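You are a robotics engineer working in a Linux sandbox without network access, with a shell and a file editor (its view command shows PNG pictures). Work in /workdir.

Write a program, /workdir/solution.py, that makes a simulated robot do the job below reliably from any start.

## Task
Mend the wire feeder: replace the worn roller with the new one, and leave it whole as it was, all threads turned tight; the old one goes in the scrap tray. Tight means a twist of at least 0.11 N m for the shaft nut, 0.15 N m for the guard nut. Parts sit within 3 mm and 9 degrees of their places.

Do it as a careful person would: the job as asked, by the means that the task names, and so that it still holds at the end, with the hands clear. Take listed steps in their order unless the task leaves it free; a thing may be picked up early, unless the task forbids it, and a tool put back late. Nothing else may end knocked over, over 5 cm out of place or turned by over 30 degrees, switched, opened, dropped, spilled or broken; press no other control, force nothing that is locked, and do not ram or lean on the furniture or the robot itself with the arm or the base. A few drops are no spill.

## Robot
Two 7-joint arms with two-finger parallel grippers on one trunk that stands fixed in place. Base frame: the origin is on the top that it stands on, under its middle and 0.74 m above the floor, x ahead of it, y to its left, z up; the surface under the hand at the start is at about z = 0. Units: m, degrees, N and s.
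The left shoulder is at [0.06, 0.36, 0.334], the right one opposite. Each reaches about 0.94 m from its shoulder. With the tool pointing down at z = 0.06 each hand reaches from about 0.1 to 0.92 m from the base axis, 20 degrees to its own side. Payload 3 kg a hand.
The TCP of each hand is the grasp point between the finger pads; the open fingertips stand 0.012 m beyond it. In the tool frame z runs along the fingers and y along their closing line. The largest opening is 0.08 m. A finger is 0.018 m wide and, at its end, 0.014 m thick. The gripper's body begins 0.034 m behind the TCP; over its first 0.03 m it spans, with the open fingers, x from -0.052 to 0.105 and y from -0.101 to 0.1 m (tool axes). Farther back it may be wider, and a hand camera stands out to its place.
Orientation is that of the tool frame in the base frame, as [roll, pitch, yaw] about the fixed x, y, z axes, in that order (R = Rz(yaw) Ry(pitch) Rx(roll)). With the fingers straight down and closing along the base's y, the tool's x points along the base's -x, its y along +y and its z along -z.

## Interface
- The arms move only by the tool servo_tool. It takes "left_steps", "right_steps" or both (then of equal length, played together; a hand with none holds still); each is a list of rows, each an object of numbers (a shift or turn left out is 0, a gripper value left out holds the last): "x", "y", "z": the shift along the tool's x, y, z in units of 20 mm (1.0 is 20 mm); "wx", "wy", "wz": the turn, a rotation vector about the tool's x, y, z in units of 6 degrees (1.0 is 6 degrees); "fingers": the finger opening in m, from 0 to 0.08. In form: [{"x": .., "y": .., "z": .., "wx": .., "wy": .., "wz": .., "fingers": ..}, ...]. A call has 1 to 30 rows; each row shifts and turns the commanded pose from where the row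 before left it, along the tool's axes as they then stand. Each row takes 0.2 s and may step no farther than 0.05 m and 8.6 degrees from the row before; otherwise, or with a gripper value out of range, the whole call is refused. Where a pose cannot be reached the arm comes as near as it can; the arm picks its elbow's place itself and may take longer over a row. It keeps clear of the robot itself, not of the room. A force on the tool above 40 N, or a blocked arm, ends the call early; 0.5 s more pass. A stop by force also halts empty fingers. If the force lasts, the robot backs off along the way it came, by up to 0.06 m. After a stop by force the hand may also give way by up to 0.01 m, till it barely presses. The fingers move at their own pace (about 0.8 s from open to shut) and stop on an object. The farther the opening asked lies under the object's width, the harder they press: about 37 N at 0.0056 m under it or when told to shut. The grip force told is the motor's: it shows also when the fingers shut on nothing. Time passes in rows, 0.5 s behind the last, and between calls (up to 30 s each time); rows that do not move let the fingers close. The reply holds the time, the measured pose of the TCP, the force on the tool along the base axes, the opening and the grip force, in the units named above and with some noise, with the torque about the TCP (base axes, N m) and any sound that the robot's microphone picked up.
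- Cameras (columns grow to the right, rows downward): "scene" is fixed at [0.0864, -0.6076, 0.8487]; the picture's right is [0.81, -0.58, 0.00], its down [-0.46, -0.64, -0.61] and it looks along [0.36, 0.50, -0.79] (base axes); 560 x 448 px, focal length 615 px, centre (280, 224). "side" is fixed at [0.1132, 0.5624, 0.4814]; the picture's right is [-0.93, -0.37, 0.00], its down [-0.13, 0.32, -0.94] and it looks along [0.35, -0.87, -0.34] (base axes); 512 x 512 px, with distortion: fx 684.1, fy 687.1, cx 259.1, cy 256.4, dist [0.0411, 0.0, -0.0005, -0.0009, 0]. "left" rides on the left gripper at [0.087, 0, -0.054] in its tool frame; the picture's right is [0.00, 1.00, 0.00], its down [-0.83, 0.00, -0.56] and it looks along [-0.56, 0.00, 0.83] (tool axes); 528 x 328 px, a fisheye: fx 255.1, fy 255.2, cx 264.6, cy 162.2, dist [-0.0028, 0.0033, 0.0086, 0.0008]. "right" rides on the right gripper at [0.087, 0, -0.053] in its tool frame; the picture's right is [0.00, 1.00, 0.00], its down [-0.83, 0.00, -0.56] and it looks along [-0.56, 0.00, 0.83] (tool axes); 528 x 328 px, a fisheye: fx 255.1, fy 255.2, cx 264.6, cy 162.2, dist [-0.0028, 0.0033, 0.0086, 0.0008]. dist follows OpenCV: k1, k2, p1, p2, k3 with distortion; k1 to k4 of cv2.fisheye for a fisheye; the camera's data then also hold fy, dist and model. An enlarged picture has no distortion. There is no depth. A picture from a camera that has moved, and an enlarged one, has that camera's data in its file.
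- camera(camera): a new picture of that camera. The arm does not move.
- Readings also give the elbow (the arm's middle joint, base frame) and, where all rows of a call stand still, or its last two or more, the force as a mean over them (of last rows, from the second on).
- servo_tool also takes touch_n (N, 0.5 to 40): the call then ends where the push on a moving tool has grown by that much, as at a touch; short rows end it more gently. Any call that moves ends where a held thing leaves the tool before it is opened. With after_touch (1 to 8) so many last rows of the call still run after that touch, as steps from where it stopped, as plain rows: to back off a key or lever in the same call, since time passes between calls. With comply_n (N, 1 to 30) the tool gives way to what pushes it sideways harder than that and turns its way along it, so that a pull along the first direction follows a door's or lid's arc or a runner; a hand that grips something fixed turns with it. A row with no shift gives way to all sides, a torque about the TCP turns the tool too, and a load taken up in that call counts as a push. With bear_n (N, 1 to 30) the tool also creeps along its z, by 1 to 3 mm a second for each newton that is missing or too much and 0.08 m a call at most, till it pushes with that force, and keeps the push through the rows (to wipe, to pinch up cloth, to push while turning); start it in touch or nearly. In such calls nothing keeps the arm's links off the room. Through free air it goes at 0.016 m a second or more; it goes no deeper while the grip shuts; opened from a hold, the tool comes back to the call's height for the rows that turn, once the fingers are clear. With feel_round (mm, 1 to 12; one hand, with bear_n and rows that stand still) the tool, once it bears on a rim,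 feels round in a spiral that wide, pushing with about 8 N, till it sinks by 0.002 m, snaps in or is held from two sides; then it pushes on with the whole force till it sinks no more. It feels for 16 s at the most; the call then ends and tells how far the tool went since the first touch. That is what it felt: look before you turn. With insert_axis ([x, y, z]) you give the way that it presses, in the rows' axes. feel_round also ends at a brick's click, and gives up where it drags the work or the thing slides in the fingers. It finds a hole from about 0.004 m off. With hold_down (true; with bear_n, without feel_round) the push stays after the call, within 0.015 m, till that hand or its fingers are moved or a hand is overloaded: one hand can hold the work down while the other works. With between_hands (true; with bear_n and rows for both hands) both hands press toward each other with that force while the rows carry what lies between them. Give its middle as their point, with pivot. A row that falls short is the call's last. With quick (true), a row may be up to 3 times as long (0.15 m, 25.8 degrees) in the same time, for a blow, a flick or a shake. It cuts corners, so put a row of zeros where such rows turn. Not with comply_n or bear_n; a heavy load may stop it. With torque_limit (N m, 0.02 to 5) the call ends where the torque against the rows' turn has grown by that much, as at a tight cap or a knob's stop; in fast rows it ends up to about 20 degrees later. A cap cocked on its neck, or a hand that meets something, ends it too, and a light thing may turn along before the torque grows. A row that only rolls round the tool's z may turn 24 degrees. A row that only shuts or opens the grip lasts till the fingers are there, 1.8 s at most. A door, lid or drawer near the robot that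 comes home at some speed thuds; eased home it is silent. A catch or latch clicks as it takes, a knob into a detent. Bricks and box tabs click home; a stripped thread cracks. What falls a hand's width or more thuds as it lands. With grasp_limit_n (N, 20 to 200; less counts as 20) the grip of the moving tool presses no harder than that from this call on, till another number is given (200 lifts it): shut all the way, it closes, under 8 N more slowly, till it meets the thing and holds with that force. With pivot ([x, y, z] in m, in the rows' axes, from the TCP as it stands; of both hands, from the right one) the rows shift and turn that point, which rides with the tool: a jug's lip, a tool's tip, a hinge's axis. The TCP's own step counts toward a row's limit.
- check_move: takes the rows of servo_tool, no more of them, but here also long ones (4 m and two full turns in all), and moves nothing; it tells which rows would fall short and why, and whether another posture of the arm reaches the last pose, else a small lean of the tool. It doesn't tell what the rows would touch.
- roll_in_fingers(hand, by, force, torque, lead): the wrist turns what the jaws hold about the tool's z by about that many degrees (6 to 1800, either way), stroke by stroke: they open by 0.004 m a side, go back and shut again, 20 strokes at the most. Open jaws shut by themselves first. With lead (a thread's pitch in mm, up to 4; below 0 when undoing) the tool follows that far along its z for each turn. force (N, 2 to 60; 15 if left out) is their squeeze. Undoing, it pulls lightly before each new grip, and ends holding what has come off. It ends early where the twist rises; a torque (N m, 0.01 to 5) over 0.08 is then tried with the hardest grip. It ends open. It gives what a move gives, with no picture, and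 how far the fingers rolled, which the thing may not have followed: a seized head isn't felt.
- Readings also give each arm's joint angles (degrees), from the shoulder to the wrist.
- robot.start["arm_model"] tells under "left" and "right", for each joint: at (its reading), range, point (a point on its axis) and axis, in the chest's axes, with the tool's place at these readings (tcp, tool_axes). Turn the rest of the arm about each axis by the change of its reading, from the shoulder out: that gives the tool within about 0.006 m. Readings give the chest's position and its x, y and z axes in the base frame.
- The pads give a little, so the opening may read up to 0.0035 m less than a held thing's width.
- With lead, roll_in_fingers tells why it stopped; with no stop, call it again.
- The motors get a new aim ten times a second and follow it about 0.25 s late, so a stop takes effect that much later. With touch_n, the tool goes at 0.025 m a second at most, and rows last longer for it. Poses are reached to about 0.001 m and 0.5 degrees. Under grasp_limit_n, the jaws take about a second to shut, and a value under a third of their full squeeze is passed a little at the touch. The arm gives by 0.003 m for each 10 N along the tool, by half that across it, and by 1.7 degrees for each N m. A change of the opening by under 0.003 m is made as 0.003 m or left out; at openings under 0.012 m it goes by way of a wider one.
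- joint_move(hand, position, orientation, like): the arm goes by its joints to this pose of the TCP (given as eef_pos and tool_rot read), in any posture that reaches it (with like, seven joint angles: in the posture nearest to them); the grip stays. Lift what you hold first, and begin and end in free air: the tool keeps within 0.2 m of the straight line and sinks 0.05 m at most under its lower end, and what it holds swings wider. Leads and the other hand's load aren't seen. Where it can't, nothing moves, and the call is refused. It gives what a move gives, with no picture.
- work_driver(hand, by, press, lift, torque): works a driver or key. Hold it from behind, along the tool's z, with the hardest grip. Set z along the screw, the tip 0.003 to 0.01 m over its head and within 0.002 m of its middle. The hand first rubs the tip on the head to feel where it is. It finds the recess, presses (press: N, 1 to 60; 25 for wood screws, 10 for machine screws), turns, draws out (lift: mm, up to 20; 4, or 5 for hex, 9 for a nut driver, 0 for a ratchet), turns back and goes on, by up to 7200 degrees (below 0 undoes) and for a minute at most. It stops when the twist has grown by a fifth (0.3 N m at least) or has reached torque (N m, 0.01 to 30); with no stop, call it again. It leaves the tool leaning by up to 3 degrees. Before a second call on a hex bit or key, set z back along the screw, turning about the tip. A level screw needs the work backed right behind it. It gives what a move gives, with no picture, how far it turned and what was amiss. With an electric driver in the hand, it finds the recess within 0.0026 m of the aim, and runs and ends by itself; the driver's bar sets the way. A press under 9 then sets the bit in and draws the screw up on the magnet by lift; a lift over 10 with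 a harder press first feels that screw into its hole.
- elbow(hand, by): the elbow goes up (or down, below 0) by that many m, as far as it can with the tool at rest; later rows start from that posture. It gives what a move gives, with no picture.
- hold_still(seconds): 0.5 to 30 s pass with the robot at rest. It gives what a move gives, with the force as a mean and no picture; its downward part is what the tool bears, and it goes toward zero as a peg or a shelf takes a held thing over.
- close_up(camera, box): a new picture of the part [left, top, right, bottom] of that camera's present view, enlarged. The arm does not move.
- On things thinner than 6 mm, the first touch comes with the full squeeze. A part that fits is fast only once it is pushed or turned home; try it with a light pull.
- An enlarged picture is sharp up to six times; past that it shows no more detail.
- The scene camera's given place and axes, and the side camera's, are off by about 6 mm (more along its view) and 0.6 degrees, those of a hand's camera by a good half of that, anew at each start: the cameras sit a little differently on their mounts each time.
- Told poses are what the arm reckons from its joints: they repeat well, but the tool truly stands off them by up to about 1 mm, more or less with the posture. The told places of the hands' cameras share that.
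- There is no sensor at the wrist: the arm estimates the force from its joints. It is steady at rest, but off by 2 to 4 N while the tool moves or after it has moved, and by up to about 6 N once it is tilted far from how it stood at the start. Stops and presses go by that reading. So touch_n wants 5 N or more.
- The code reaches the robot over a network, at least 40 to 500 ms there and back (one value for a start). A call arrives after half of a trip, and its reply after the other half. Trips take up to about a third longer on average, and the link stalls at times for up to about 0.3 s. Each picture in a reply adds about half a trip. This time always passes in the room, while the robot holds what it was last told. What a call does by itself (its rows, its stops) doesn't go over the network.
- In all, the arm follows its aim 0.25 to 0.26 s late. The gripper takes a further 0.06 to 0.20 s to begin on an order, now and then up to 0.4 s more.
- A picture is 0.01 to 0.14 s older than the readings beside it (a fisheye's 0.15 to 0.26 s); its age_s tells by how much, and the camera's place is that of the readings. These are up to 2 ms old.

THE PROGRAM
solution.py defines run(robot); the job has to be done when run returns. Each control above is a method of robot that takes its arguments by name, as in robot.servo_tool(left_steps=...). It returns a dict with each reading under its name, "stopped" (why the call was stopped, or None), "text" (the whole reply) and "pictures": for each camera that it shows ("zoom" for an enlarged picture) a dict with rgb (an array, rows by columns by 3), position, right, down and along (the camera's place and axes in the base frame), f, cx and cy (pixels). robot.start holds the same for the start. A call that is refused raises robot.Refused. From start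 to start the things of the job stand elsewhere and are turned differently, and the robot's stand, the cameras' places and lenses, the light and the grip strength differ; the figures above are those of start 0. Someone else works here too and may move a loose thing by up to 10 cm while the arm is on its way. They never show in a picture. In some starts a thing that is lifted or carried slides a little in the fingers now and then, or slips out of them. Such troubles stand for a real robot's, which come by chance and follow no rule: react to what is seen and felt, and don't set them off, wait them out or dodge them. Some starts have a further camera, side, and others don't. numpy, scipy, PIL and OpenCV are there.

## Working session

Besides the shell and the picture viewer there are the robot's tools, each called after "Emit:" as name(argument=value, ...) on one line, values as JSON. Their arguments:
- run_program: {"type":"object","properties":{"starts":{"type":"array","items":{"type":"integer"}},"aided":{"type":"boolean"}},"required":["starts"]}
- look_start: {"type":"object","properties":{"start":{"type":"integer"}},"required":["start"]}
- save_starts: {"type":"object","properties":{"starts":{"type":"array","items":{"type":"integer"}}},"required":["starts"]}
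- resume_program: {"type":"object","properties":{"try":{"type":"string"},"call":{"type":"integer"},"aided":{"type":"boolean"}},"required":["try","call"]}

Start 0 reads:
time: 0.0
left_eef_pos: [0.4793, -0.0725, 0.358]
left_tool_rot: [-180.0, 0.1, 179.9]
left_ft_force: [0.0, 0.0, 0.0]
left_wrist_torque: [0.0, 0.0, 0.0]
left_grip_width: 0.08
left_grasp_force: 0.0
left_joint angles: [3.3, 11.7, 46.0, 103.8, -9.1, 68.2, 51.9]
left_elbow: [0.1768, 0.294, 0.6318]
right_eef_pos: [0.4501, -0.4226, 0.3952]
right_tool_rot: [-179.9, -0.1, -179.9]
right_ft_force: [0.0, 0.0, 0.0]
right_wrist_torque: [0.0, 0.0, 0.0]
right_grip_width: 0.08
right_grasp_force: 0.1
right_joint angles: [-7.7, -29.3, -1.2, 138.4, -0.7, 70.9, -8.6]
right_elbow: [-0.022, -0.3511, 0.6501]
chest position: [0.0, 0.0001, 0.3341]
chest axes: [[1.0, 0.0004, 0.0], [-0.0004, 1.0, 0.0], [0.0, 0.0, 1.0]]
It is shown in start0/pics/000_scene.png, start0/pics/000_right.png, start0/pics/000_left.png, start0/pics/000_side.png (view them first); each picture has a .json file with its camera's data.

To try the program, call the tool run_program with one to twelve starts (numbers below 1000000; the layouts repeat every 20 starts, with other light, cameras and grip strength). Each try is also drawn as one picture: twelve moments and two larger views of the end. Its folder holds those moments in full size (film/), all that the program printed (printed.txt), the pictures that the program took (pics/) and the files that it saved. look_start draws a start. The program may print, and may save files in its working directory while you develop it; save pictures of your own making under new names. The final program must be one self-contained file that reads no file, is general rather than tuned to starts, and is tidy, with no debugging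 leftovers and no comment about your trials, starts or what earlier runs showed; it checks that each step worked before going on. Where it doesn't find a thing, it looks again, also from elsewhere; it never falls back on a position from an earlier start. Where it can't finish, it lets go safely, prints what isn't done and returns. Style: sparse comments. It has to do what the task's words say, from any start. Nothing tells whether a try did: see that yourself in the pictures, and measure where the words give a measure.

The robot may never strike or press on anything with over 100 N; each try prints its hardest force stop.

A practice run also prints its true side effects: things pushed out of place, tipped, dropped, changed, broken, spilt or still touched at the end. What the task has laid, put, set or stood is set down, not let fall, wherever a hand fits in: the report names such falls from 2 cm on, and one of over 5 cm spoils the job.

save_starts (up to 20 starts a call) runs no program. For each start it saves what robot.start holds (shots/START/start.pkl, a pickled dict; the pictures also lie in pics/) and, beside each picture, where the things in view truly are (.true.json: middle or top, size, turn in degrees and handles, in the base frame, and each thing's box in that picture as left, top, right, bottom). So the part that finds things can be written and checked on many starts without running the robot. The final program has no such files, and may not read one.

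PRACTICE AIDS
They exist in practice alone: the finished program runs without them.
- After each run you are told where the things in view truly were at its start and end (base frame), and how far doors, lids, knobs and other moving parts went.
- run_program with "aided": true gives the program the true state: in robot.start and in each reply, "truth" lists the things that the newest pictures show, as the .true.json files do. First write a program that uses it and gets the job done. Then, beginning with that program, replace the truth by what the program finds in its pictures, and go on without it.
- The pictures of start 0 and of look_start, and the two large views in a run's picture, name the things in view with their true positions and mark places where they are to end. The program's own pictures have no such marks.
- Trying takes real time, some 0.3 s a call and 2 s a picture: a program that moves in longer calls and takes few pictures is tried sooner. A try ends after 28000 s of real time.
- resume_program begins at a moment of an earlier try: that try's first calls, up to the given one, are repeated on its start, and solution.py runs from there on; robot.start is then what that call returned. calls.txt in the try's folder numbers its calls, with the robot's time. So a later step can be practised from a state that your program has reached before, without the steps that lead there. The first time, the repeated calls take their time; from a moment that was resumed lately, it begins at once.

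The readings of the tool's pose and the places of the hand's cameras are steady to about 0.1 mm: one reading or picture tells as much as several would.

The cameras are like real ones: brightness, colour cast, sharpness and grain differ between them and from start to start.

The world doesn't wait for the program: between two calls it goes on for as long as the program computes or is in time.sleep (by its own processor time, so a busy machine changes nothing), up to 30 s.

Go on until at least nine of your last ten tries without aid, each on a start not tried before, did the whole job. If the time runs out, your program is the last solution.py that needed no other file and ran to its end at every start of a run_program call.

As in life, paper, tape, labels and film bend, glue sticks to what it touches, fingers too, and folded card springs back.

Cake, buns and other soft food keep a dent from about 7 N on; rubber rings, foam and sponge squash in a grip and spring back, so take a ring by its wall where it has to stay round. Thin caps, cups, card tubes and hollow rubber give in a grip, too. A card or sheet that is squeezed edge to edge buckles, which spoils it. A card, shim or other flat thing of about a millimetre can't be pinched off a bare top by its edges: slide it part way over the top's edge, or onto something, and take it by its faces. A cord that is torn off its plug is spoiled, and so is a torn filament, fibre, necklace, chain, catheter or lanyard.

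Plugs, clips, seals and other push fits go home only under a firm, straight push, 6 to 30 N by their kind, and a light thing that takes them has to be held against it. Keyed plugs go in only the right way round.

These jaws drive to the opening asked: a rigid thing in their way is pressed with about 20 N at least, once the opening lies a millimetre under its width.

```bash
cd /workdir; ls -laR . | head -50; for f in start0/pics/*.json; do echo $f; cat $f; echo; done; nproc; free -g; python3 -V
```

```text
.:
total 16
drwxr-xr-x  4 agent agent 4096 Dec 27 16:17 .
drwxr-xr-x 22 root  root  4096 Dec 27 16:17 ..
drwxr-xr-x  2 agent agent 4096 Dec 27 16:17 pics
drwxr-xr-x  3 agent agent 4096 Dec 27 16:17 start0

./pics:
total 8
drwxr-xr-x 2 agent agent 4096 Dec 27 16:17 .
drwxr-xr-x 4 agent agent 4096 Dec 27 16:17 ..

./start0:
total 12
drwxr-xr-x 3 agent agent 4096 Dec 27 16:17 .
drwxr-xr-x 4 agent agent 4096 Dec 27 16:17 ..
drwxr-xr-x 2 agent agent 4096 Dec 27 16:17 pics

./start0/pics:
total 1184
drwxr-xr-x 2 agent agent   4096 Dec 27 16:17 .
drwxr-xr-x 3 agent agent   4096 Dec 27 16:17 ..
-rw-r--r-- 1 agent agent    273 Jan  1  1970 000_left.json
-rw-r--r-- 1 agent agent 219038 Jan  1  1970 000_left.png
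-rw-r--r-- 1 agent agent    274 Jan  1  1970 000_right.json
-rw-r--r-- 1 agent agent 223457 Jan  1  1970 000_right.png
-rw-r--r-- 1 agent agent    197 Jan  1  1970 000_scene.json
-rw-r--r-- 1 agent agent 358763 Jan  1  1970 000_scene.png
-rw-r--r-- 1 agent agent    274 Jan  1  1970 000_side.json
-rw-r--r-- 1 agent agent 377470 Jan  1  1970 000_side.png
start0/pics/000_left.json
{"position": [0.3925, -0.072, 0.4116], "right": [0.0035, 1.0, -0.0002], "down": [0.8264, -0.0029, 0.5631], "along": [0.5631, -0.0022, -0.8264], "f": 255.1, "cx": 264.6, "cy": 162.2, "fy": 255.2, "dist": [-0.0028, 0.0033, 0.0086, 0.0008], "model": "fisheye", "age_s": 0.203}
start0/pics/000_right.json
{"position": [0.3641, -0.4225, 0.4481], "right": [-0.0004, 1.0, -0.0009], "down": [0.8276, 0.0008, 0.5613], "along": [0.5613, -0.0005, -0.8276], "f": 255.1, "cx": 264.6, "cy": 162.2, "fy": 255.2, "dist": [-0.0028, 0.0033, 0.0086, 0.0008], "model": "fisheye", "age_s": 0.182}
start0/pics/000_scene.json
{"position": [0.0864, -0.6076, 0.8487], "right": [0.8139, -0.581, 0.0], "down": [-0.459, -0.6429, -0.6132], "along": [0.3563, 0.4991, -0.7899], "f": 615.4, "cx": 280.0, "cy": 224.0, "age_s": 0.091}
start0/pics/000_side.json
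{"position": [0.1132, 0.5624, 0.4814], "right": [-0.9274, -0.374, 0.0], "down": [-0.1287, 0.3192, -0.9389], "along": [0.3512, -0.8708, -0.3442], "f": 684.1, "cx": 259.1, "cy": 256.4, "fy": 687.1, "dist": [0.0411, 0.0, -0.0005, -0.0009, 0], "model": "radial", "age_s": 0.065}
2
               total        used        free      shared  buff/cache   available
Mem:               3           0           3           0           0           3
Swap:              0           0           0
Python 3.13.15
```

View /workdir/start0/pics/000_scene.png

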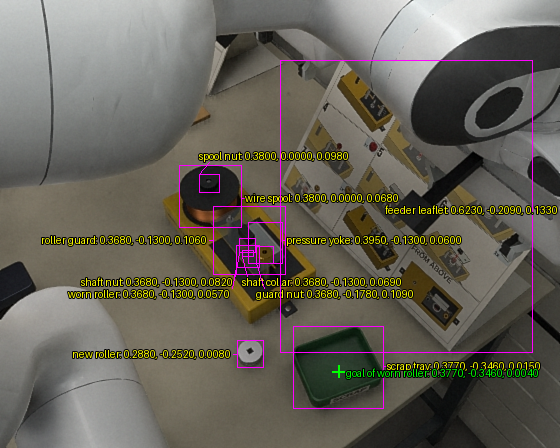

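View /workdir/start0/pics/000_right.png

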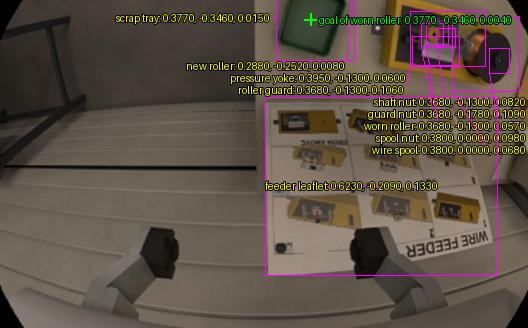

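View /workdir/start0/pics/000_left.png

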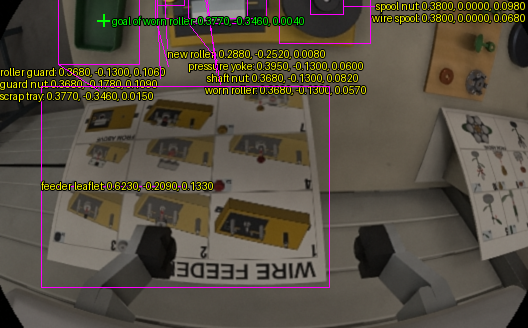

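View /workdir/start0/pics/000_side.png

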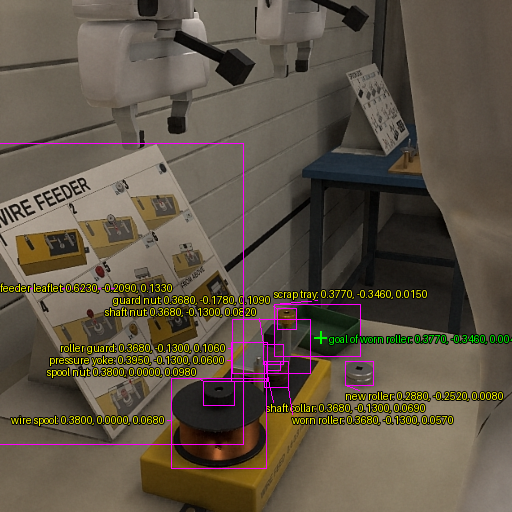

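Emit:
save_starts(starts=[0,1,2,3,4,5,6,7,8,9,10,11,12,13,14,15,16,17,18,19])

```text
shots/0: start.pkl, pics/000_scene.true.json, pics/000_right.true.json, pics/000_left.true.json, pics/000_side.true.json
shots/1: start.pkl, pics/000_scene.true.json, pics/000_right.true.json, pics/000_left.true.json, pics/000_side.true.json
shots/2: start.pkl, pics/000_scene.true.json, pics/000_right.true.json, pics/000_left.true.json, pics/000_side.true.json
shots/3: start.pkl, pics/000_scene.true.json, pics/000_right.true.json, pics/000_left.true.json, pics/000_side.true.json
shots/4: start.pkl, pics/000_scene.true.json, pics/000_right.true.json, pics/000_left.true.json, pics/000_side.true.json
shots/5: start.pkl, pics/000_scene.true.json, pics/000_right.true.json, pics/000_left.true.json, pics/000_side.true.json
shots/6: start.pkl, pics/000_scene.true.json, pics/000_right.true.json, pics/000_left.true.json, pics/000_side.true.json
shots/7: start.pkl, pics/000_scene.true.json, pics/000_right.true.json, pics/000_left.true.json, pics/000_side.true.json
shots/8: start.pkl, pics/000_scene.true.json, pics/000_right.true.json, pics/000_left.true.json, pics/000_side.true.json
shots/9: start.pkl, pics/000_scene.true.json, pics/000_right.true.json, pics/000_left.true.json, pics/000_side.true.json
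shots/10: start.pkl, pics/000_scene.true.json, pics/000_right.true.json, pics/000_left.true.json, pics/000_side.true.json
shots/11: start.pkl, pics/000_scene.true.json, pics/000_right.true.json, pics/000_left.true.json, pics/000_side.true.json
shots/12: start.pkl, pics/000_scene.true.json, pics/000_right.true.json, pics/000_left.true.json, pics/000_side.true.json
shots/13: start.pkl, pics/000_scene.true.json, pics/000_right.true.json, pics/000_left.true.json, pics/000_side.true.json
shots/14: start.pkl, pics/000_scene.true.json, pics/000_right.true.json, pics/000_left.true.json, pics/000_side.true.json
shots/15: start.pkl, pics/000_scene.true.json, pics/000_right.true.json, pics/000_left.true.json, pics/000_side.true.json
shots/16: start.pkl, pics/000_scene.true.json, pics/000_right.true.json, pics/000_left.true.json, pics/000_side.true.json
shots/17: start.pkl, pics/000_scene.true.json, pics/000_right.true.json, pics/000_left.true.json, pics/000_side.true.json
shots/18: start.pkl, pics/000_scene.true.json, pics/000_right.true.json, pics/000_left.true.json, pics/000_side.true.json
shots/19: start.pkl, pics/000_scene.true.json, pics/000_right.true.json, pics/000_left.true.json, pics/000_side.true.json
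```

```bash
cd /workdir; ls -R shots | head -40; cat shots/0/pics/*scene*.true.json
```

```text
shots:
0
1
10
11
12
13
14
15
16
17
18
19
2
3
4
5
6
7
8
9

shots/0:
pics
start.pkl

shots/0/pics:
000_left.json
000_left.png
000_left.true.json
000_right.json
000_right.png
000_right.true.json
000_scene.json
000_scene.png
000_scene.true.json
000_side.json
000_side.png
000_side.true.json

{"time_s": 0.0, "things": [{"name": "new roller", "centre": [0.288, -0.252, 0.008], "size": [0.038, 0.038, 0.016], "yaw": 86.0, "tilt": 0, "foot_top_z": [0.0, 0.016], "box": [237, 340, 263, 367]}, {"name": "shaft collar", "centre": [0.368, -0.13, 0.069], "size": [0.016, 0.016, 0.008], "yaw": -90.0, "tilt": 0, "foot_top_z": [0.065, 0.073], "box": [242, 250, 253, 256]}, {"name": "pressure yoke", "centre": [0.395, -0.13, 0.06], "size": [0.07, 0.03, 0.03], "yaw": -90.0, "tilt": 0, "foot_top_z": [0.045, 0.076], "box": [248, 222, 282, 263]}, {"name": "roller guard", "centre": [0.368, -0.13, 0.106], "size": [0.12, 0.056, 0.022], "yaw": -90.0, "tilt": 0, "foot_top_z": [0.095, 0.117], "box": [213, 206, 285, 274]}, {"name": "shaft nut", "centre": [0.368, -0.13, 0.082], "size": [0.023, 0.023, 0.018], "yaw": -90.0, "tilt": 0, "foot_top_z": [0.073, 0.091], "box": [239, 238, 255, 252]}, {"name": "guard nut", "centre": [0.368, -0.178, 0.109], "size": [0.024, 0.024, 0.019], "yaw": -90.0, "tilt": 0, "foot_top_z": [0.099, 0.118], "box": [256, 246, 273, 263]}, {"name": "worn roller", "centre": [0.368, -0.13, 0.057], "size": [0.038, 0.038, 0.016], "yaw": -90.0, "tilt": 0, "foot_top_z": [0.049, 0.065], "box": [236, 245, 259, 267]}, {"name": "scrap", "top": [0.377, -0.346, 0.004], "size": [0.104, 0.084], "yaw": -15.0}, {"name": "spool nut", "centre": [0.38, 0.0, 0.098], "size": [0.031, 0.031, 0.015], "yaw": -90.0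, "tilt": 0, "foot_top_z": [0.091, 0.106], "box": [199, 174, 219, 192]}, {"name": "wire spool", "centre": [0.38, 0.0, 0.068], "size": [0.097, 0.097, 0.045], "yaw": -90.0, "tilt": 0, "foot_top_z": [0.045, 0.09], "box": [179, 165, 241, 227]}, {"name": "feeder leaflet", "centre": [0.623, -0.209, 0.133], "size": [0.42, 0.193, 0.265], "yaw": -88.0, "tilt": 0, "foot_top_z": [0.0, 0.265], "box": [280, 60, 532, 352]}, {"name": "scrap tray", "centre": [0.377, -0.346, 0.015], "size": [0.11, 0.09, 0.03], "yaw": -15.0, "tilt": 0, "foot_top_z": [0.0, 0.03], "box": [293, 326, 383, 408]}]}
```

```bash
cd /workdir; cat > lst.py <<'E'
import json,glob,pickle
for s in range(20):
    T={}
    for c in ['scene','right','left','side']:
        try:
            d=json.load(open(f'shots/{s}/pics/000_{c}.true.json'))
        except: continue
        for t in d['things']: T.setdefault(t['name'],t)
    st=pickle.load(open(f'shots/{s}/start.pkl','rb'))
    print('==',s, list(st['pictures'].keys()), st['left_eef_pos'],st['right_eef_pos'])
    for n,t in T.items():
        print('   ',n,t.get('centre',t.get('top')),t['size'],t['yaw'])
E
python3 lst.py; python3 -c "
import pickle
st=pickle.load(open('shots/0/start.pkl','rb'))
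for k,v in st.items():
    if k!='pictures': print(k,':',v)
for k,v in st['pictures'].items(): print(k,{a:b for a,b in v.items() if a!='rgb'})
"
```

```text
== 0 ['scene', 'right', 'left', 'side'] [0.4793, -0.0725, 0.358] [0.4501, -0.4226, 0.3952]
    new roller [0.288, -0.252, 0.008] [0.038, 0.038, 0.016] 86.0
    shaft collar [0.368, -0.13, 0.069] [0.016, 0.016, 0.008] -90.0
    pressure yoke [0.395, -0.13, 0.06] [0.07, 0.03, 0.03] -90.0
    roller guard [0.368, -0.13, 0.106] [0.12, 0.056, 0.022] -90.0
    shaft nut [0.368, -0.13, 0.082] [0.023, 0.023, 0.018] -90.0
    guard nut [0.368, -0.178, 0.109] [0.024, 0.024, 0.019] -90.0
    worn roller [0.368, -0.13, 0.057] [0.038, 0.038, 0.016] -90.0
    scrap [0.377, -0.346, 0.004] [0.104, 0.084] -15.0
    spool nut [0.38, 0.0, 0.098] [0.031, 0.031, 0.015] -90.0
    wire spool [0.38, 0.0, 0.068] [0.097, 0.097, 0.045] -90.0
    feeder leaflet [0.623, -0.209, 0.133] [0.42, 0.193, 0.265] -88.0
    scrap tray [0.377, -0.346, 0.015] [0.11, 0.09, 0.03] -15.0
== 1 ['scene', 'right', 'left', 'side'] [0.5777, -0.0295, 0.3028] [0.4509, -0.5227, 0.304]
    new roller [0.208, -0.195, 0.008] [0.038, 0.038, 0.016] -112.0
    shaft collar [0.318, -0.23, 0.069] [0.016, 0.016, 0.008] -90.0
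    pressure yoke [0.345, -0.23, 0.06] [0.07, 0.03, 0.03] -90.0
    roller guard [0.318, -0.23, 0.106] [0.12, 0.056, 0.022] -90.0
    shaft nut [0.318, -0.23, 0.082] [0.023, 0.023, 0.018] -90.0
    guard nut [0.318, -0.278, 0.109] [0.024, 0.024, 0.019] -90.0
    worn roller [0.318, -0.23, 0.057] [0.038, 0.038, 0.016] -90.0
    scrap [0.273, -0.419, 0.004] [0.104, 0.084] -93.0
    feeder leaflet [0.58, -0.18, 0.133] [0.42, 0.193, 0.265] -94.0
    spool nut [0.33, -0.1, 0.098] [0.031, 0.031, 0.015] -90.0
    wire spool [0.33, -0.1, 0.068] [0.097, 0.097, 0.045] -90.0
    scrap tray [0.273, -0.419, 0.015] [0.11, 0.09, 0.03] -93.0
    centre disc [0.425, 0.17, 0.014] [0.03, 0.03, 0.008] 90.0
    petal holder [0.425, 0.255, 0.019] [0.052, 0.052, 0.018] -90.0
== 2 ['scene', 'right', 'left', 'side'] [0.4792, -0.0746, 0.3838] [0.409, -0.5266, 0.3294]
    new roller [0.257, -0.205, 0.008] [0.038, 0.038, 0.016] -129.0
    shaft collar [0.368, -0.23, 0.069] [0.016, 0.016, 0.008] -90.0
    pressure yoke [0.395, -0.23, 0.06] [0.07, 0.03, 0.03] -90.0
    roller guard [0.368, -0.23, 0.106] [0.12, 0.056, 0.022] -90.0
    shaft nut [0.368, -0.23, 0.082] [0.023, 0.023, 0.018] -90.0
    guard nut [0.368, -0.278, 0.109] [0.024, 0.024, 0.019] -90.0
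    worn roller [0.368, -0.23, 0.057] [0.038, 0.038, 0.016] -90.0
    scrap [0.247, -0.44, 0.004] [0.104, 0.084] 167.0
    spool nut [0.38, -0.1, 0.098] [0.031, 0.031, 0.015] -90.0
    wire spool [0.38, -0.1, 0.068] [0.097, 0.097, 0.045] -90.0
    feeder leaflet [0.603, -0.194, 0.133] [0.42, 0.193, 0.265] -91.0
    scrap tray [0.247, -0.44, 0.015] [0.11, 0.09, 0.03] 167.0
    centre disc [0.475, 0.17, 0.014] [0.03, 0.03, 0.008] 90.0
== 3 ['scene', 'right', 'left', 'side'] [0.5555, -0.0601, 0.3741] [0.4596, -0.407, 0.3493]
    new roller [0.383, -0.279, 0.008] [0.038, 0.038, 0.016] -130.0
    shaft collar [0.368, -0.13, 0.069] [0.016, 0.016, 0.008] -90.0
    pressure yoke [0.395, -0.13, 0.06] [0.07, 0.03, 0.03] -90.0
    roller guard [0.368, -0.13, 0.106] [0.12, 0.056, 0.022] -90.0
    shaft nut [0.368, -0.13, 0.082] [0.023, 0.023, 0.018] -90.0
    guard nut [0.368, -0.178, 0.109] [0.024, 0.024, 0.019] -90.0
    worn roller [0.368, -0.13, 0.057] [0.038, 0.038, 0.016] -90.0
    scrap [0.235, -0.213, 0.004] [0.104, 0.084] 22.0
    feeder leaflet [0.628, -0.114, 0.133] [0.42, 0.193, 0.265] -91.0
    spool nut [0.38, 0.0, 0.098] [0.031, 0.031, 0.015] -90.0
    wire spool [0.38, 0.0, 0.068] [0.097, 0.097, 0.045] -90.0
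== 4 ['scene', 'right', 'left', 'side'] [0.5584, -0.0393, 0.3722] [0.3875, -0.3894, 0.392]
    new roller [0.468, -0.202, 0.008] [0.038, 0.038, 0.016] -10.0
    shaft collar [0.368, -0.13, 0.069] [0.016, 0.016, 0.008] -90.0
    pressure yoke [0.395, -0.13, 0.06] [0.07, 0.03, 0.03] -90.0
    roller guard [0.368, -0.13, 0.106] [0.12, 0.056, 0.022] -90.0
    shaft nut [0.368, -0.13, 0.082] [0.023, 0.023, 0.018] -90.0
    guard nut [0.368, -0.178, 0.109] [0.024, 0.024, 0.019] -90.0
    worn roller [0.368, -0.13, 0.057] [0.038, 0.038, 0.016] -90.0
    scrap [0.43, -0.354, 0.004] [0.104, 0.084] -73.0
    feeder leaflet [0.639, -0.111, 0.133] [0.42, 0.193, 0.265] -91.0
    spool nut [0.38, 0.0, 0.098] [0.031, 0.031, 0.015] -90.0
    wire spool [0.38, 0.0, 0.068] [0.097, 0.097, 0.045] -90.0
    scrap tray [0.43, -0.354, 0.015] [0.11, 0.09, 0.03] -73.0
== 5 ['scene', 'right', 'left', 'side'] [0.5376, 0.0344, 0.311] [0.4344, -0.5126, 0.3245]
    new roller [0.2, -0.186, 0.008] [0.038, 0.038, 0.016] -96.0
    shaft collar [0.368, -0.13, 0.069] [0.016, 0.016, 0.008] -90.0
    pressure yoke [0.395, -0.13, 0.06] [0.07, 0.03, 0.03] -90.0
    roller guard [0.368, -0.13, 0.106] [0.12, 0.056, 0.022] -90.0
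    shaft nut [0.368, -0.13, 0.082] [0.023, 0.023, 0.018] -90.0
    guard nut [0.368, -0.178, 0.109] [0.024, 0.024, 0.019] -90.0
    worn roller [0.368, -0.13, 0.057] [0.038, 0.038, 0.016] -90.0
    scrap [0.406, -0.324, 0.004] [0.104, 0.084] 86.0
    feeder leaflet [0.617, -0.069, 0.133] [0.42, 0.193, 0.265] -91.0
    spool nut [0.38, 0.0, 0.098] [0.031, 0.031, 0.015] -90.0
    wire spool [0.38, 0.0, 0.068] [0.097, 0.097, 0.045] -90.0
    scrap tray [0.406, -0.324, 0.015] [0.11, 0.09, 0.03] 86.0
    centre disc [0.475, 0.27, 0.014] [0.03, 0.03, 0.008] 90.0
    petal holder [0.475, 0.355, 0.019] [0.052, 0.052, 0.018] -90.0
    stem parts board [0.375, 0.315, 0.011] [0.17, 0.28, 0.022] -90.0
    spoon leaf [0.395, 0.332, 0.034] [0.095, 0.036, 0.046] -90.0
== 6 ['scene', 'right', 'left', 'side'] [0.5503, 0.032, 0.3621] [0.3967, -0.3635, 0.321]
    new roller [0.185, -0.142, 0.008] [0.038, 0.038, 0.016] -163.0
    shaft collar [0.368, -0.13, 0.069] [0.016, 0.016, 0.008] -90.0
    pressure yoke [0.395, -0.13, 0.06] [0.07, 0.03, 0.03] -90.0
    roller guard [0.368, -0.13, 0.106] [0.12, 0.056, 0.022] -90.0
    shaft nut [0.368, -0.13, 0.082] [0.023, 0.023, 0.018] -90.0
    guard nut [0.368, -0.178, 0.109] [0.024, 0.024, 0.019] -90.0
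    worn roller [0.368, -0.13, 0.057] [0.038, 0.038, 0.016] -90.0
    scrap [0.356, -0.325, 0.004] [0.104, 0.084] 48.0
    spool nut [0.38, 0.0, 0.098] [0.031, 0.031, 0.015] -90.0
    scrap tray [0.356, -0.325, 0.015] [0.11, 0.09, 0.03] 48.0
    feeder leaflet [0.587, -0.114, 0.133] [0.42, 0.193, 0.265] -77.0
    wire spool [0.38, 0.0, 0.068] [0.097, 0.097, 0.045] -90.0
    centre disc [0.475, 0.27, 0.014] [0.03, 0.03, 0.008] 90.0
== 7 ['scene', 'right', 'left', 'side'] [0.4854, -0.0124, 0.3241] [0.4444, -0.5037, 0.3197]
    new roller [0.282, -0.353, 0.008] [0.038, 0.038, 0.016] 31.0
    shaft collar [0.368, -0.13, 0.069] [0.016, 0.016, 0.008] -90.0
    pressure yoke [0.395, -0.13, 0.06] [0.07, 0.03, 0.03] -90.0
    roller guard [0.368, -0.13, 0.106] [0.12, 0.056, 0.022] -90.0
    shaft nut [0.368, -0.13, 0.082] [0.023, 0.023, 0.018] -90.0
    guard nut [0.368, -0.178, 0.109] [0.024, 0.024, 0.019] -90.0
    worn roller [0.368, -0.13, 0.057] [0.038, 0.038, 0.016] -90.0
    scrap [0.408, -0.329, 0.004] [0.104, 0.084] -96.0
    spool nut [0.38, 0.0, 0.098] [0.031, 0.031, 0.015] -90.0
    wire spool [0.38, 0.0, 0.068] [0.097, 0.097, 0.045] -90.0
    feeder leaflet [0.636, -0.154, 0.133] [0.42, 0.193, 0.265] -88.0
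    scrap tray [0.408, -0.329, 0.015] [0.11, 0.09, 0.03] -96.0
    centre disc [0.475, 0.27, 0.014] [0.03, 0.03, 0.008] 90.0
== 8 ['scene', 'right', 'left', 'side'] [0.5783, 0.0109, 0.3094] [0.4185, -0.5343, 0.3707]
    new roller [0.257, -0.166, 0.008] [0.038, 0.038, 0.016] 91.0
    shaft collar [0.368, -0.13, 0.069] [0.016, 0.016, 0.008] -90.0
    pressure yoke [0.395, -0.13, 0.06] [0.07, 0.03, 0.03] -90.0
    roller guard [0.368, -0.13, 0.106] [0.12, 0.056, 0.022] -90.0
    shaft nut [0.368, -0.13, 0.082] [0.023, 0.023, 0.018] -90.0
    guard nut [0.368, -0.178, 0.109] [0.024, 0.024, 0.019] -90.0
    worn roller [0.368, -0.13, 0.057] [0.038, 0.038, 0.016] -90.0
    scrap [0.43, -0.339, 0.004] [0.104, 0.084] -88.0
    feeder leaflet [0.623, -0.002, 0.133] [0.42, 0.193, 0.265] -91.0
    spool nut [0.38, 0.0, 0.098] [0.031, 0.031, 0.015] -90.0
    wire spool [0.38, 0.0, 0.068] [0.097, 0.097, 0.045] -90.0
    centre disc [0.475, 0.27, 0.014] [0.03, 0.03, 0.008] 90.0
    scrap tray [0.43, -0.339, 0.015] [0.11, 0.09, 0.03] -88.0
== 9 ['scene', 'right', 'left', 'side'] [0.4825, -0.05, 0.3972] [0.3665, -0.4744, 0.3814]
    new roller [0.299, -0.373, 0.008] [0.038, 0.038, 0.016] -8.0
    shaft collar [0.368, -0.18, 0.069] [0.016, 0.016, 0.008] -90.0
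    pressure yoke [0.395, -0.18, 0.06] [0.07, 0.03, 0.03] -90.0
    roller guard [0.368, -0.18, 0.106] [0.12, 0.056, 0.022] -90.0
    shaft nut [0.368, -0.18, 0.082] [0.023, 0.023, 0.018] -90.0
    guard nut [0.368, -0.228, 0.109] [0.024, 0.024, 0.019] -90.0
    worn roller [0.368, -0.18, 0.057] [0.038, 0.038, 0.016] -90.0
    scrap [0.482, -0.386, 0.004] [0.104, 0.084] -58.0
    spool nut [0.38, -0.05, 0.098] [0.031, 0.031, 0.015] -90.0
    feeder leaflet [0.611, -0.084, 0.133] [0.42, 0.193, 0.265] -88.0
    wire spool [0.38, -0.05, 0.068] [0.097, 0.097, 0.045] -90.0
    scrap tray [0.482, -0.386, 0.015] [0.11, 0.09, 0.03] -58.0
== 10 ['scene', 'right', 'left', 'side'] [0.5816, -0.0645, 0.314] [0.3525, -0.4233, 0.378]
    new roller [0.38, -0.301, 0.008] [0.038, 0.038, 0.016] 132.0
    shaft collar [0.368, -0.13, 0.069] [0.016, 0.016, 0.008] -90.0
    pressure yoke [0.395, -0.13, 0.06] [0.07, 0.03, 0.03] -90.0
    roller guard [0.368, -0.13, 0.106] [0.12, 0.056, 0.022] -90.0
    shaft nut [0.368, -0.13, 0.082] [0.023, 0.023, 0.018] -90.0
    guard nut [0.368, -0.178, 0.109] [0.024, 0.024, 0.019] -90.0
    worn roller [0.368, -0.13, 0.057] [0.038, 0.038, 0.016] -90.0
    scrap [0.258, -0.31, 0.004] [0.104, 0.084] -4.0
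    feeder leaflet [0.585, -0.07, 0.133] [0.42, 0.193, 0.265] -78.0
    spool nut [0.38, 0.0, 0.098] [0.031, 0.031, 0.015] -90.0
    wire spool [0.38, 0.0, 0.068] [0.097, 0.097, 0.045] -90.0
    scrap tray [0.258, -0.31, 0.015] [0.11, 0.09, 0.03] -4.0
== 11 ['scene', 'right', 'left', 'side'] [0.5919, -0.0303, 0.3979] [0.4184, -0.4473, 0.3731]
    new roller [0.212, -0.236, 0.008] [0.038, 0.038, 0.016] -175.0
    shaft collar [0.318, -0.18, 0.069] [0.016, 0.016, 0.008] -90.0
    pressure yoke [0.345, -0.18, 0.06] [0.07, 0.03, 0.03] -90.0
    roller guard [0.318, -0.18, 0.106] [0.12, 0.056, 0.022] -90.0
    shaft nut [0.318, -0.18, 0.082] [0.023, 0.023, 0.018] -90.0
    guard nut [0.318, -0.228, 0.109] [0.024, 0.024, 0.019] -90.0
    worn roller [0.318, -0.18, 0.057] [0.038, 0.038, 0.016] -90.0
    scrap [0.278, -0.36, 0.004] [0.104, 0.084] 91.0
    feeder leaflet [0.548, -0.065, 0.133] [0.42, 0.193, 0.265] -84.0
    spool nut [0.33, -0.05, 0.098] [0.031, 0.031, 0.015] -90.0
    scrap tray [0.278, -0.36, 0.015] [0.11, 0.09, 0.03] 91.0
    wire spool [0.33, -0.05, 0.068] [0.097, 0.097, 0.045] -90.0
== 12 ['scene', 'right', 'left', 'side'] [0.5949, -0.0208, 0.3463] [0.5042, -0.4572, 0.3125]
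    new roller [0.435, -0.098, 0.008] [0.038, 0.038, 0.016] -123.0
    shaft collar [0.318, -0.13, 0.069] [0.016, 0.016, 0.008] -90.0
    pressure yoke [0.345, -0.13, 0.06] [0.07, 0.03, 0.03] -90.0
    roller guard [0.318, -0.13, 0.106] [0.12, 0.056, 0.022] -90.0
    shaft nut [0.318, -0.13, 0.082] [0.023, 0.023, 0.018] -90.0
    guard nut [0.318, -0.178, 0.109] [0.024, 0.024, 0.019] -90.0
    worn roller [0.318, -0.13, 0.057] [0.038, 0.038, 0.016] -90.0
    scrap [0.35, -0.344, 0.004] [0.104, 0.084] -93.0
    feeder leaflet [0.588, -0.113, 0.133] [0.42, 0.193, 0.265] -89.0
    scrap tray [0.35, -0.344, 0.015] [0.11, 0.09, 0.03] -93.0
    spool nut [0.33, 0.0, 0.098] [0.031, 0.031, 0.015] -90.0
    wire spool [0.33, 0.0, 0.068] [0.097, 0.097, 0.045] -90.0
== 13 ['scene', 'right', 'left', 'side'] [0.5393, -0.0497, 0.3217] [0.3708, -0.5135, 0.3361]
    new roller [0.305, -0.339, 0.008] [0.038, 0.038, 0.016] -82.0
    shaft collar [0.368, -0.13, 0.069] [0.016, 0.016, 0.008] -90.0
    pressure yoke [0.395, -0.13, 0.06] [0.07, 0.03, 0.03] -90.0
    roller guard [0.368, -0.13, 0.106] [0.12, 0.056, 0.022] -90.0
    shaft nut [0.368, -0.13, 0.082] [0.023, 0.023, 0.018] -90.0
    guard nut [0.368, -0.178, 0.109] [0.024, 0.024, 0.019] -90.0
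    worn roller [0.368, -0.13, 0.057] [0.038, 0.038, 0.016] -90.0
    scrap [0.414, -0.301, 0.004] [0.104, 0.084] -79.0
    feeder leaflet [0.641, -0.115, 0.133] [0.42, 0.193, 0.265] -88.0
    spool nut [0.38, 0.0, 0.098] [0.031, 0.031, 0.015] -90.0
    wire spool [0.38, 0.0, 0.068] [0.097, 0.097, 0.045] -90.0
    scrap tray [0.414, -0.301, 0.015] [0.11, 0.09, 0.03] -79.0
    centre disc [0.475, 0.27, 0.014] [0.03, 0.03, 0.008] 90.0
== 14 ['scene', 'right', 'left', 'side'] [0.4845, 0.0202, 0.3221] [0.4142, -0.5543, 0.3959]
    new roller [0.27, -0.193, 0.008] [0.038, 0.038, 0.016] 76.0
    shaft collar [0.368, -0.13, 0.069] [0.016, 0.016, 0.008] -90.0
    pressure yoke [0.395, -0.13, 0.06] [0.07, 0.03, 0.03] -90.0
    roller guard [0.368, -0.13, 0.106] [0.12, 0.056, 0.022] -90.0
    shaft nut [0.368, -0.13, 0.082] [0.023, 0.023, 0.018] -90.0
    guard nut [0.368, -0.178, 0.109] [0.024, 0.024, 0.019] -90.0
    worn roller [0.368, -0.13, 0.057] [0.038, 0.038, 0.016] -90.0
    scrap [0.33, -0.322, 0.004] [0.104, 0.084] -35.0
    spool nut [0.38, 0.0, 0.098] [0.031, 0.031, 0.015] -90.0
    wire spool [0.38, 0.0, 0.068] [0.097, 0.097, 0.045] -90.0
    feeder leaflet [0.598, -0.128, 0.133] [0.42, 0.193, 0.265] -96.0
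    centre disc [0.475, 0.27, 0.014] [0.03, 0.03, 0.008] 90.0
    stem sleeve [0.265, 0.26, 0.028] [0.016, 0.016, 0.036] 90.0
    stem parts board [0.375, 0.315, 0.011] [0.17, 0.28, 0.022] -90.0
== 15 ['scene', 'right', 'left', 'side'] [0.5963, 0.0262, 0.3128] [0.4872, -0.4736, 0.3065]
    new roller [0.202, -0.248, 0.008] [0.038, 0.038, 0.016] 86.0
    shaft collar [0.368, -0.13, 0.069] [0.016, 0.016, 0.008] -90.0
    pressure yoke [0.395, -0.13, 0.06] [0.07, 0.03, 0.03] -90.0
    roller guard [0.368, -0.13, 0.106] [0.12, 0.056, 0.022] -90.0
    shaft nut [0.368, -0.13, 0.082] [0.023, 0.023, 0.018] -90.0
    guard nut [0.368, -0.178, 0.109] [0.024, 0.024, 0.019] -90.0
    worn roller [0.368, -0.13, 0.057] [0.038, 0.038, 0.016] -90.0
    scrap [0.317, -0.278, 0.004] [0.104, 0.084] -123.0
    feeder leaflet [0.605, -0.031, 0.133] [0.42, 0.193, 0.265] -87.0
    spool nut [0.38, 0.0, 0.098] [0.031, 0.031, 0.015] -90.0
    wire spool [0.38, 0.0, 0.068] [0.097, 0.097, 0.045] -90.0
    scrap tray [0.317, -0.278, 0.015] [0.11, 0.09, 0.03] -123.0
    centre disc [0.475, 0.27, 0.014] [0.03, 0.03, 0.008] 90.0
== 16 ['scene', 'right', 'left', 'side'] [0.5303, 0.0125, 0.342] [0.4216, -0.4699, 0.3003]
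    new roller [0.464, -0.16, 0.008] [0.038, 0.038, 0.016] -20.0
    shaft collar [0.368, -0.13, 0.069] [0.016, 0.016, 0.008] -90.0
    pressure yoke [0.395, -0.13, 0.06] [0.07, 0.03, 0.03] -90.0
    roller guard [0.368, -0.13, 0.106] [0.12, 0.056, 0.022] -90.0
    shaft nut [0.368, -0.13, 0.082] [0.023, 0.023, 0.018] -90.0
    guard nut [0.368, -0.178, 0.109] [0.024, 0.024, 0.019] -90.0
    worn roller [0.368, -0.13, 0.057] [0.038, 0.038, 0.016] -90.0
    scrap [0.42, -0.306, 0.004] [0.104, 0.084] -92.0
    feeder leaflet [0.614, -0.048, 0.133] [0.42, 0.193, 0.265] -94.0
    spool nut [0.38, 0.0, 0.098] [0.031, 0.031, 0.015] -90.0
    wire spool [0.38, 0.0, 0.068] [0.097, 0.097, 0.045] -90.0
    scrap tray [0.42, -0.306, 0.015] [0.11, 0.09, 0.03] -92.0
    centre disc [0.475, 0.27, 0.014] [0.03, 0.03, 0.008] 90.0
== 17 ['scene', 'right', 'left', 'side'] [0.6196, 0.031, 0.3851] [0.4619, -0.4875, 0.3091]
    new roller [0.254, -0.222, 0.008] [0.038, 0.038, 0.016] -135.0
    shaft collar [0.368, -0.13, 0.069] [0.016, 0.016, 0.008] -90.0
    pressure yoke [0.395, -0.13, 0.06] [0.07, 0.03, 0.03] -90.0
    roller guard [0.368, -0.13, 0.106] [0.12, 0.056, 0.022] -90.0
    shaft nut [0.368, -0.13, 0.082] [0.023, 0.023, 0.018] -90.0
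    guard nut [0.368, -0.178, 0.109] [0.024, 0.024, 0.019] -90.0
    worn roller [0.368, -0.13, 0.057] [0.038, 0.038, 0.016] -90.0
    scrap [0.43, -0.307, 0.004] [0.104, 0.084] -87.0
    feeder leaflet [0.617, -0.05, 0.133] [0.42, 0.193, 0.265] -92.0
    scrap tray [0.43, -0.307, 0.015] [0.11, 0.09, 0.03] -87.0
    spool nut [0.38, 0.0, 0.098] [0.031, 0.031, 0.015] -90.0
    wire spool [0.38, 0.0, 0.068] [0.097, 0.097, 0.045] -90.0
== 18 ['scene', 'right', 'left', 'side'] [0.4839, -0.0305, 0.396] [0.3733, -0.5323, 0.3635]
    new roller [0.266, -0.383, 0.008] [0.038, 0.038, 0.016] -179.0
    shaft collar [0.368, -0.13, 0.069] [0.016, 0.016, 0.008] -90.0
    pressure yoke [0.395, -0.13, 0.06] [0.07, 0.03, 0.03] -90.0
    roller guard [0.368, -0.13, 0.106] [0.12, 0.056, 0.022] -90.0
    shaft nut [0.368, -0.13, 0.082] [0.023, 0.023, 0.018] -90.0
    guard nut [0.368, -0.178, 0.109] [0.024, 0.024, 0.019] -90.0
    worn roller [0.368, -0.13, 0.057] [0.038, 0.038, 0.016] -90.0
    scrap [0.248, -0.228, 0.004] [0.104, 0.084] -90.0
    spool nut [0.38, 0.0, 0.098] [0.031, 0.031, 0.015] -90.0
    wire spool [0.38, 0.0, 0.068] [0.097, 0.097, 0.045] -90.0
    feeder leaflet [0.591, -0.202, 0.133] [0.42, 0.193, 0.265] -89.0
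== 19 ['scene', 'right', 'left', 'side'] [0.601, -0.0965, 0.2989] [0.34, -0.5223, 0.3437]
    new roller [0.275, -0.358, 0.008] [0.038, 0.038, 0.016] 116.0
    shaft collar [0.368, -0.13, 0.069] [0.016, 0.016, 0.008] -90.0
    pressure yoke [0.395, -0.13, 0.06] [0.07, 0.03, 0.03] -90.0
    roller guard [0.368, -0.13, 0.106] [0.12, 0.056, 0.022] -90.0
    shaft nut [0.368, -0.13, 0.082] [0.023, 0.023, 0.018] -90.0
    guard nut [0.368, -0.178, 0.109] [0.024, 0.024, 0.019] -90.0
    worn roller [0.368, -0.13, 0.057] [0.038, 0.038, 0.016] -90.0
    scrap [0.378, -0.349, 0.004] [0.104, 0.084] 79.0
    feeder leaflet [0.557, -0.098, 0.133] [0.42, 0.193, 0.265] -92.0
    spool nut [0.38, 0.0, 0.098] [0.031, 0.031, 0.015] -90.0
    wire spool [0.38, 0.0, 0.068] [0.097, 0.097, 0.045] -90.0
    scrap tray [0.378, -0.349, 0.015] [0.11, 0.09, 0.03] 79.0
stopped : None
text : time: 0.0
left_eef_pos: [0.4793, -0.0725, 0.358]
left_tool_rot: [-180.0, 0.1, 179.9]
left_ft_force: [0.0, 0.0, 0.0]
left_wrist_torque: [0.0, 0.0, 0.0]
left_grip_width: 0.08
left_grasp_force: 0.0
left_joint angles: [3.3, 11.7, 46.0, 103.8, -9.1, 68.2, 51.9]
left_elbow: [0.1768, 0.294, 0.6318]
right_eef_pos: [0.4501, -0.4226, 0.3952]
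right_tool_rot: [-179.9, -0.1, -179.9]
right_ft_force: [0.0, 0.0, 0.0]
right_wrist_torque: [0.0, 0.0, 0.0]
right_grip_width: 0.08
right_grasp_force: 0.1
right_joint angles: [-7.7, -29.3, -1.2, 138.4, -0.7, 70.9, -8.6]
right_elbow: [-0.022, -0.3511, 0.6501]
chest position: [0.0, 0.0001, 0.3341]
chest axes: [[1.0, 0.0004, 0.0], [-0.0004, 1.0, 0.0], [0.0, 0.0, 1.0]]
time : 0.0
left_eef_pos : [0.4793, -0.0725, 0.358]
left_tool_rot : [-180.0, 0.1, 179.9]
left_ft_force : [0.0, 0.0, 0.0]
left_wrist_torque : [0.0, 0.0, 0.0]
left_grip_width : 0.08
left_grasp_force : 0.0
left_joint angles : [3.3, 11.7, 46.0, 103.8, -9.1, 68.2, 51.9]
left_elbow : [0.1768, 0.294, 0.6318]
right_eef_pos : [0.4501, -0.4226, 0.3952]
right_tool_rot : [-179.9, -0.1, -179.9]
right_ft_force : [0.0, 0.0, 0.0]
right_wrist_torque : [0.0, 0.0, 0.0]
right_grip_width : 0.08
right_grasp_force : 0.1
right_joint angles : [-7.7, -29.3, -1.2, 138.4, -0.7, 70.9, -8.6]
right_elbow : [-0.022, -0.3511, 0.6501]
chest position : [0.0, 0.0001, 0.3341]
chest axes : [[1.0, 0.0004, 0.0], [-0.0004, 1.0, 0.0], [0.0, 0.0, 1.0]]
arm_model : {'left': {'at': [3.27, 11.75, 46.0, 103.81, -9.12, 68.17, 51.93], 'range': [[-164.0, 164.0], [-99.0, 99.0], [-164.0, 164.0], [6.0, 174.0], [-164.0, 164.0], [-33.0, 179.0], [-209.0, 119.0]], 'point': [[0.06, 0.36, 0.0], [0.06, 0.36, 0.0], [0.1242, 0.3563, 0.3094], [0.1769, 0.2939, 0.2977], [0.425, -0.0032, 0.2309], [0.425, -0.0032, 0.2309], [0.4792, -0.0726, 0.124]], 'axis': [[0.0, 0.0, -1.0], [0.0571, 0.9984, 0.0], [-0.2033, 0.0116, -0.9791], [0.7428, 0.6533, -0.1465], [-0.571, 0.7324, 0.371], [0.7888, 0.6146, 0.0007], [-0.0011, 0.0003, 1.0]], 'slides': [False, False, False, False, False, False, False], 'tcp': [0.4793, -0.0727, 0.024], 'tool_axes': [[-1.0, 0.0025, -0.0011], [0.0025, 1.0, -0.0003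], [0.0011, -0.0003, -1.0]]}, 'right': {'at': [-7.71, -29.29, -1.19, 138.4, -0.69, 70.93, -8.6], 'range': [[-164.0, 164.0], [-99.0, 99.0], [-164.0, 164.0], [6.0, 174.0], [-164.0, 164.0], [-33.0, 179.0], [-209.0, 119.0]], 'point': [[0.06, -0.36, 0.0], [0.06, -0.36, 0.0], [-0.0932, -0.3393, 0.2756], [-0.0221, -0.3506, 0.316], [0.3633, -0.4094, 0.2682], [0.3633, -0.4094, 0.2682], [0.4502, -0.4226, 0.1611]], 'axis': [[0.0, 0.0, 1.0], [0.1342, 0.991, 0.0], [-0.4848, 0.0656, 0.8722], [0.1521, 0.9883, 0.0101], [0.9343, -0.1404, -0.3275], [0.1482, 0.989, -0.0012], [-0.001, -0.0011, -1.0]], 'slides': [False, False, False, False, False, False, False], 'tcp': [0.4501, -0.4227, 0.0611], 'tool_axes': [[-1.0, -0.0014, 0.001], [-0.0014, 1.0, -0.0011], [-0.001, -0.0011, -1.0]]}}
scene {'position': array([ 0.0864, -0.6076,  0.8487]), 'right': array([ 0.8139, -0.581 ,  0.    ]), 'down': array([-0.459 , -0.6429, -0.6132]), 'along': array([ 0.3563,  0.4991, -0.7899]), 'f': 615.4, 'cx': 280.0, 'cy': 224.0, 'age_s': 0.091}
right {'position': array([ 0.3641, -0.4225,  0.4481]), 'right': array([-4.e-04,  1.e+00, -9.e-04]), 'down': array([8.276e-01, 8.000e-04, 5.613e-01]), 'along': array([ 5.613e-01, -5.000e-04, -8.276e-01]), 'f': 255.1, 'cx': 264.6, 'cy': 162.2, 'fy': 255.2, 'dist': array([-0.0028,  0.0033,  0.0086,  0.0008]), 'model': 'fisheye', 'age_s': 0.182}
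left {'position': array([ 0.3925, -0.072 ,  0.4116]), 'right': array([ 3.5e-03,  1.0e+00, -2.0e-04]), 'down': array([ 0.8264, -0.0029,  0.5631]), 'along': array([ 0.5631, -0.0022, -0.8264]), 'f': 255.1, 'cx': 264.6, 'cy': 162.2, 'fy': 255.2, 'dist': array([-0.0028,  0.0033,  0.0086,  0.0008]), 'model': 'fisheye', 'age_s': 0.203}
side {'position': array([0.1132, 0.5624, 0.4814]), 'right': array([-0.9274, -0.374 ,  0.    ]), 'down': array([-0.1287,  0.3192, -0.9389]), 'along': array([ 0.3512, -0.8708, -0.3442]), 'f': 684.1, 'cx': 259.1, 'cy': 256.4, 'fy': 687.1, 'dist': array([ 0.0411,  0.    , -0.0005, -0.0009,  0.    ]), 'model': 'radial', 'age_s': 0.065}
```

```bash
cd /workdir; python3 -c "
from PIL import Image
W=Image.new('RGB',(560*4,448*3))
for s in range(12):
    W.paste(Image.open(f'shots/{s}/pics/000_scene.png'),(560*(s%4),448*(s//4)))
W.save('m1.png')
"
```

```text
(no output)
```

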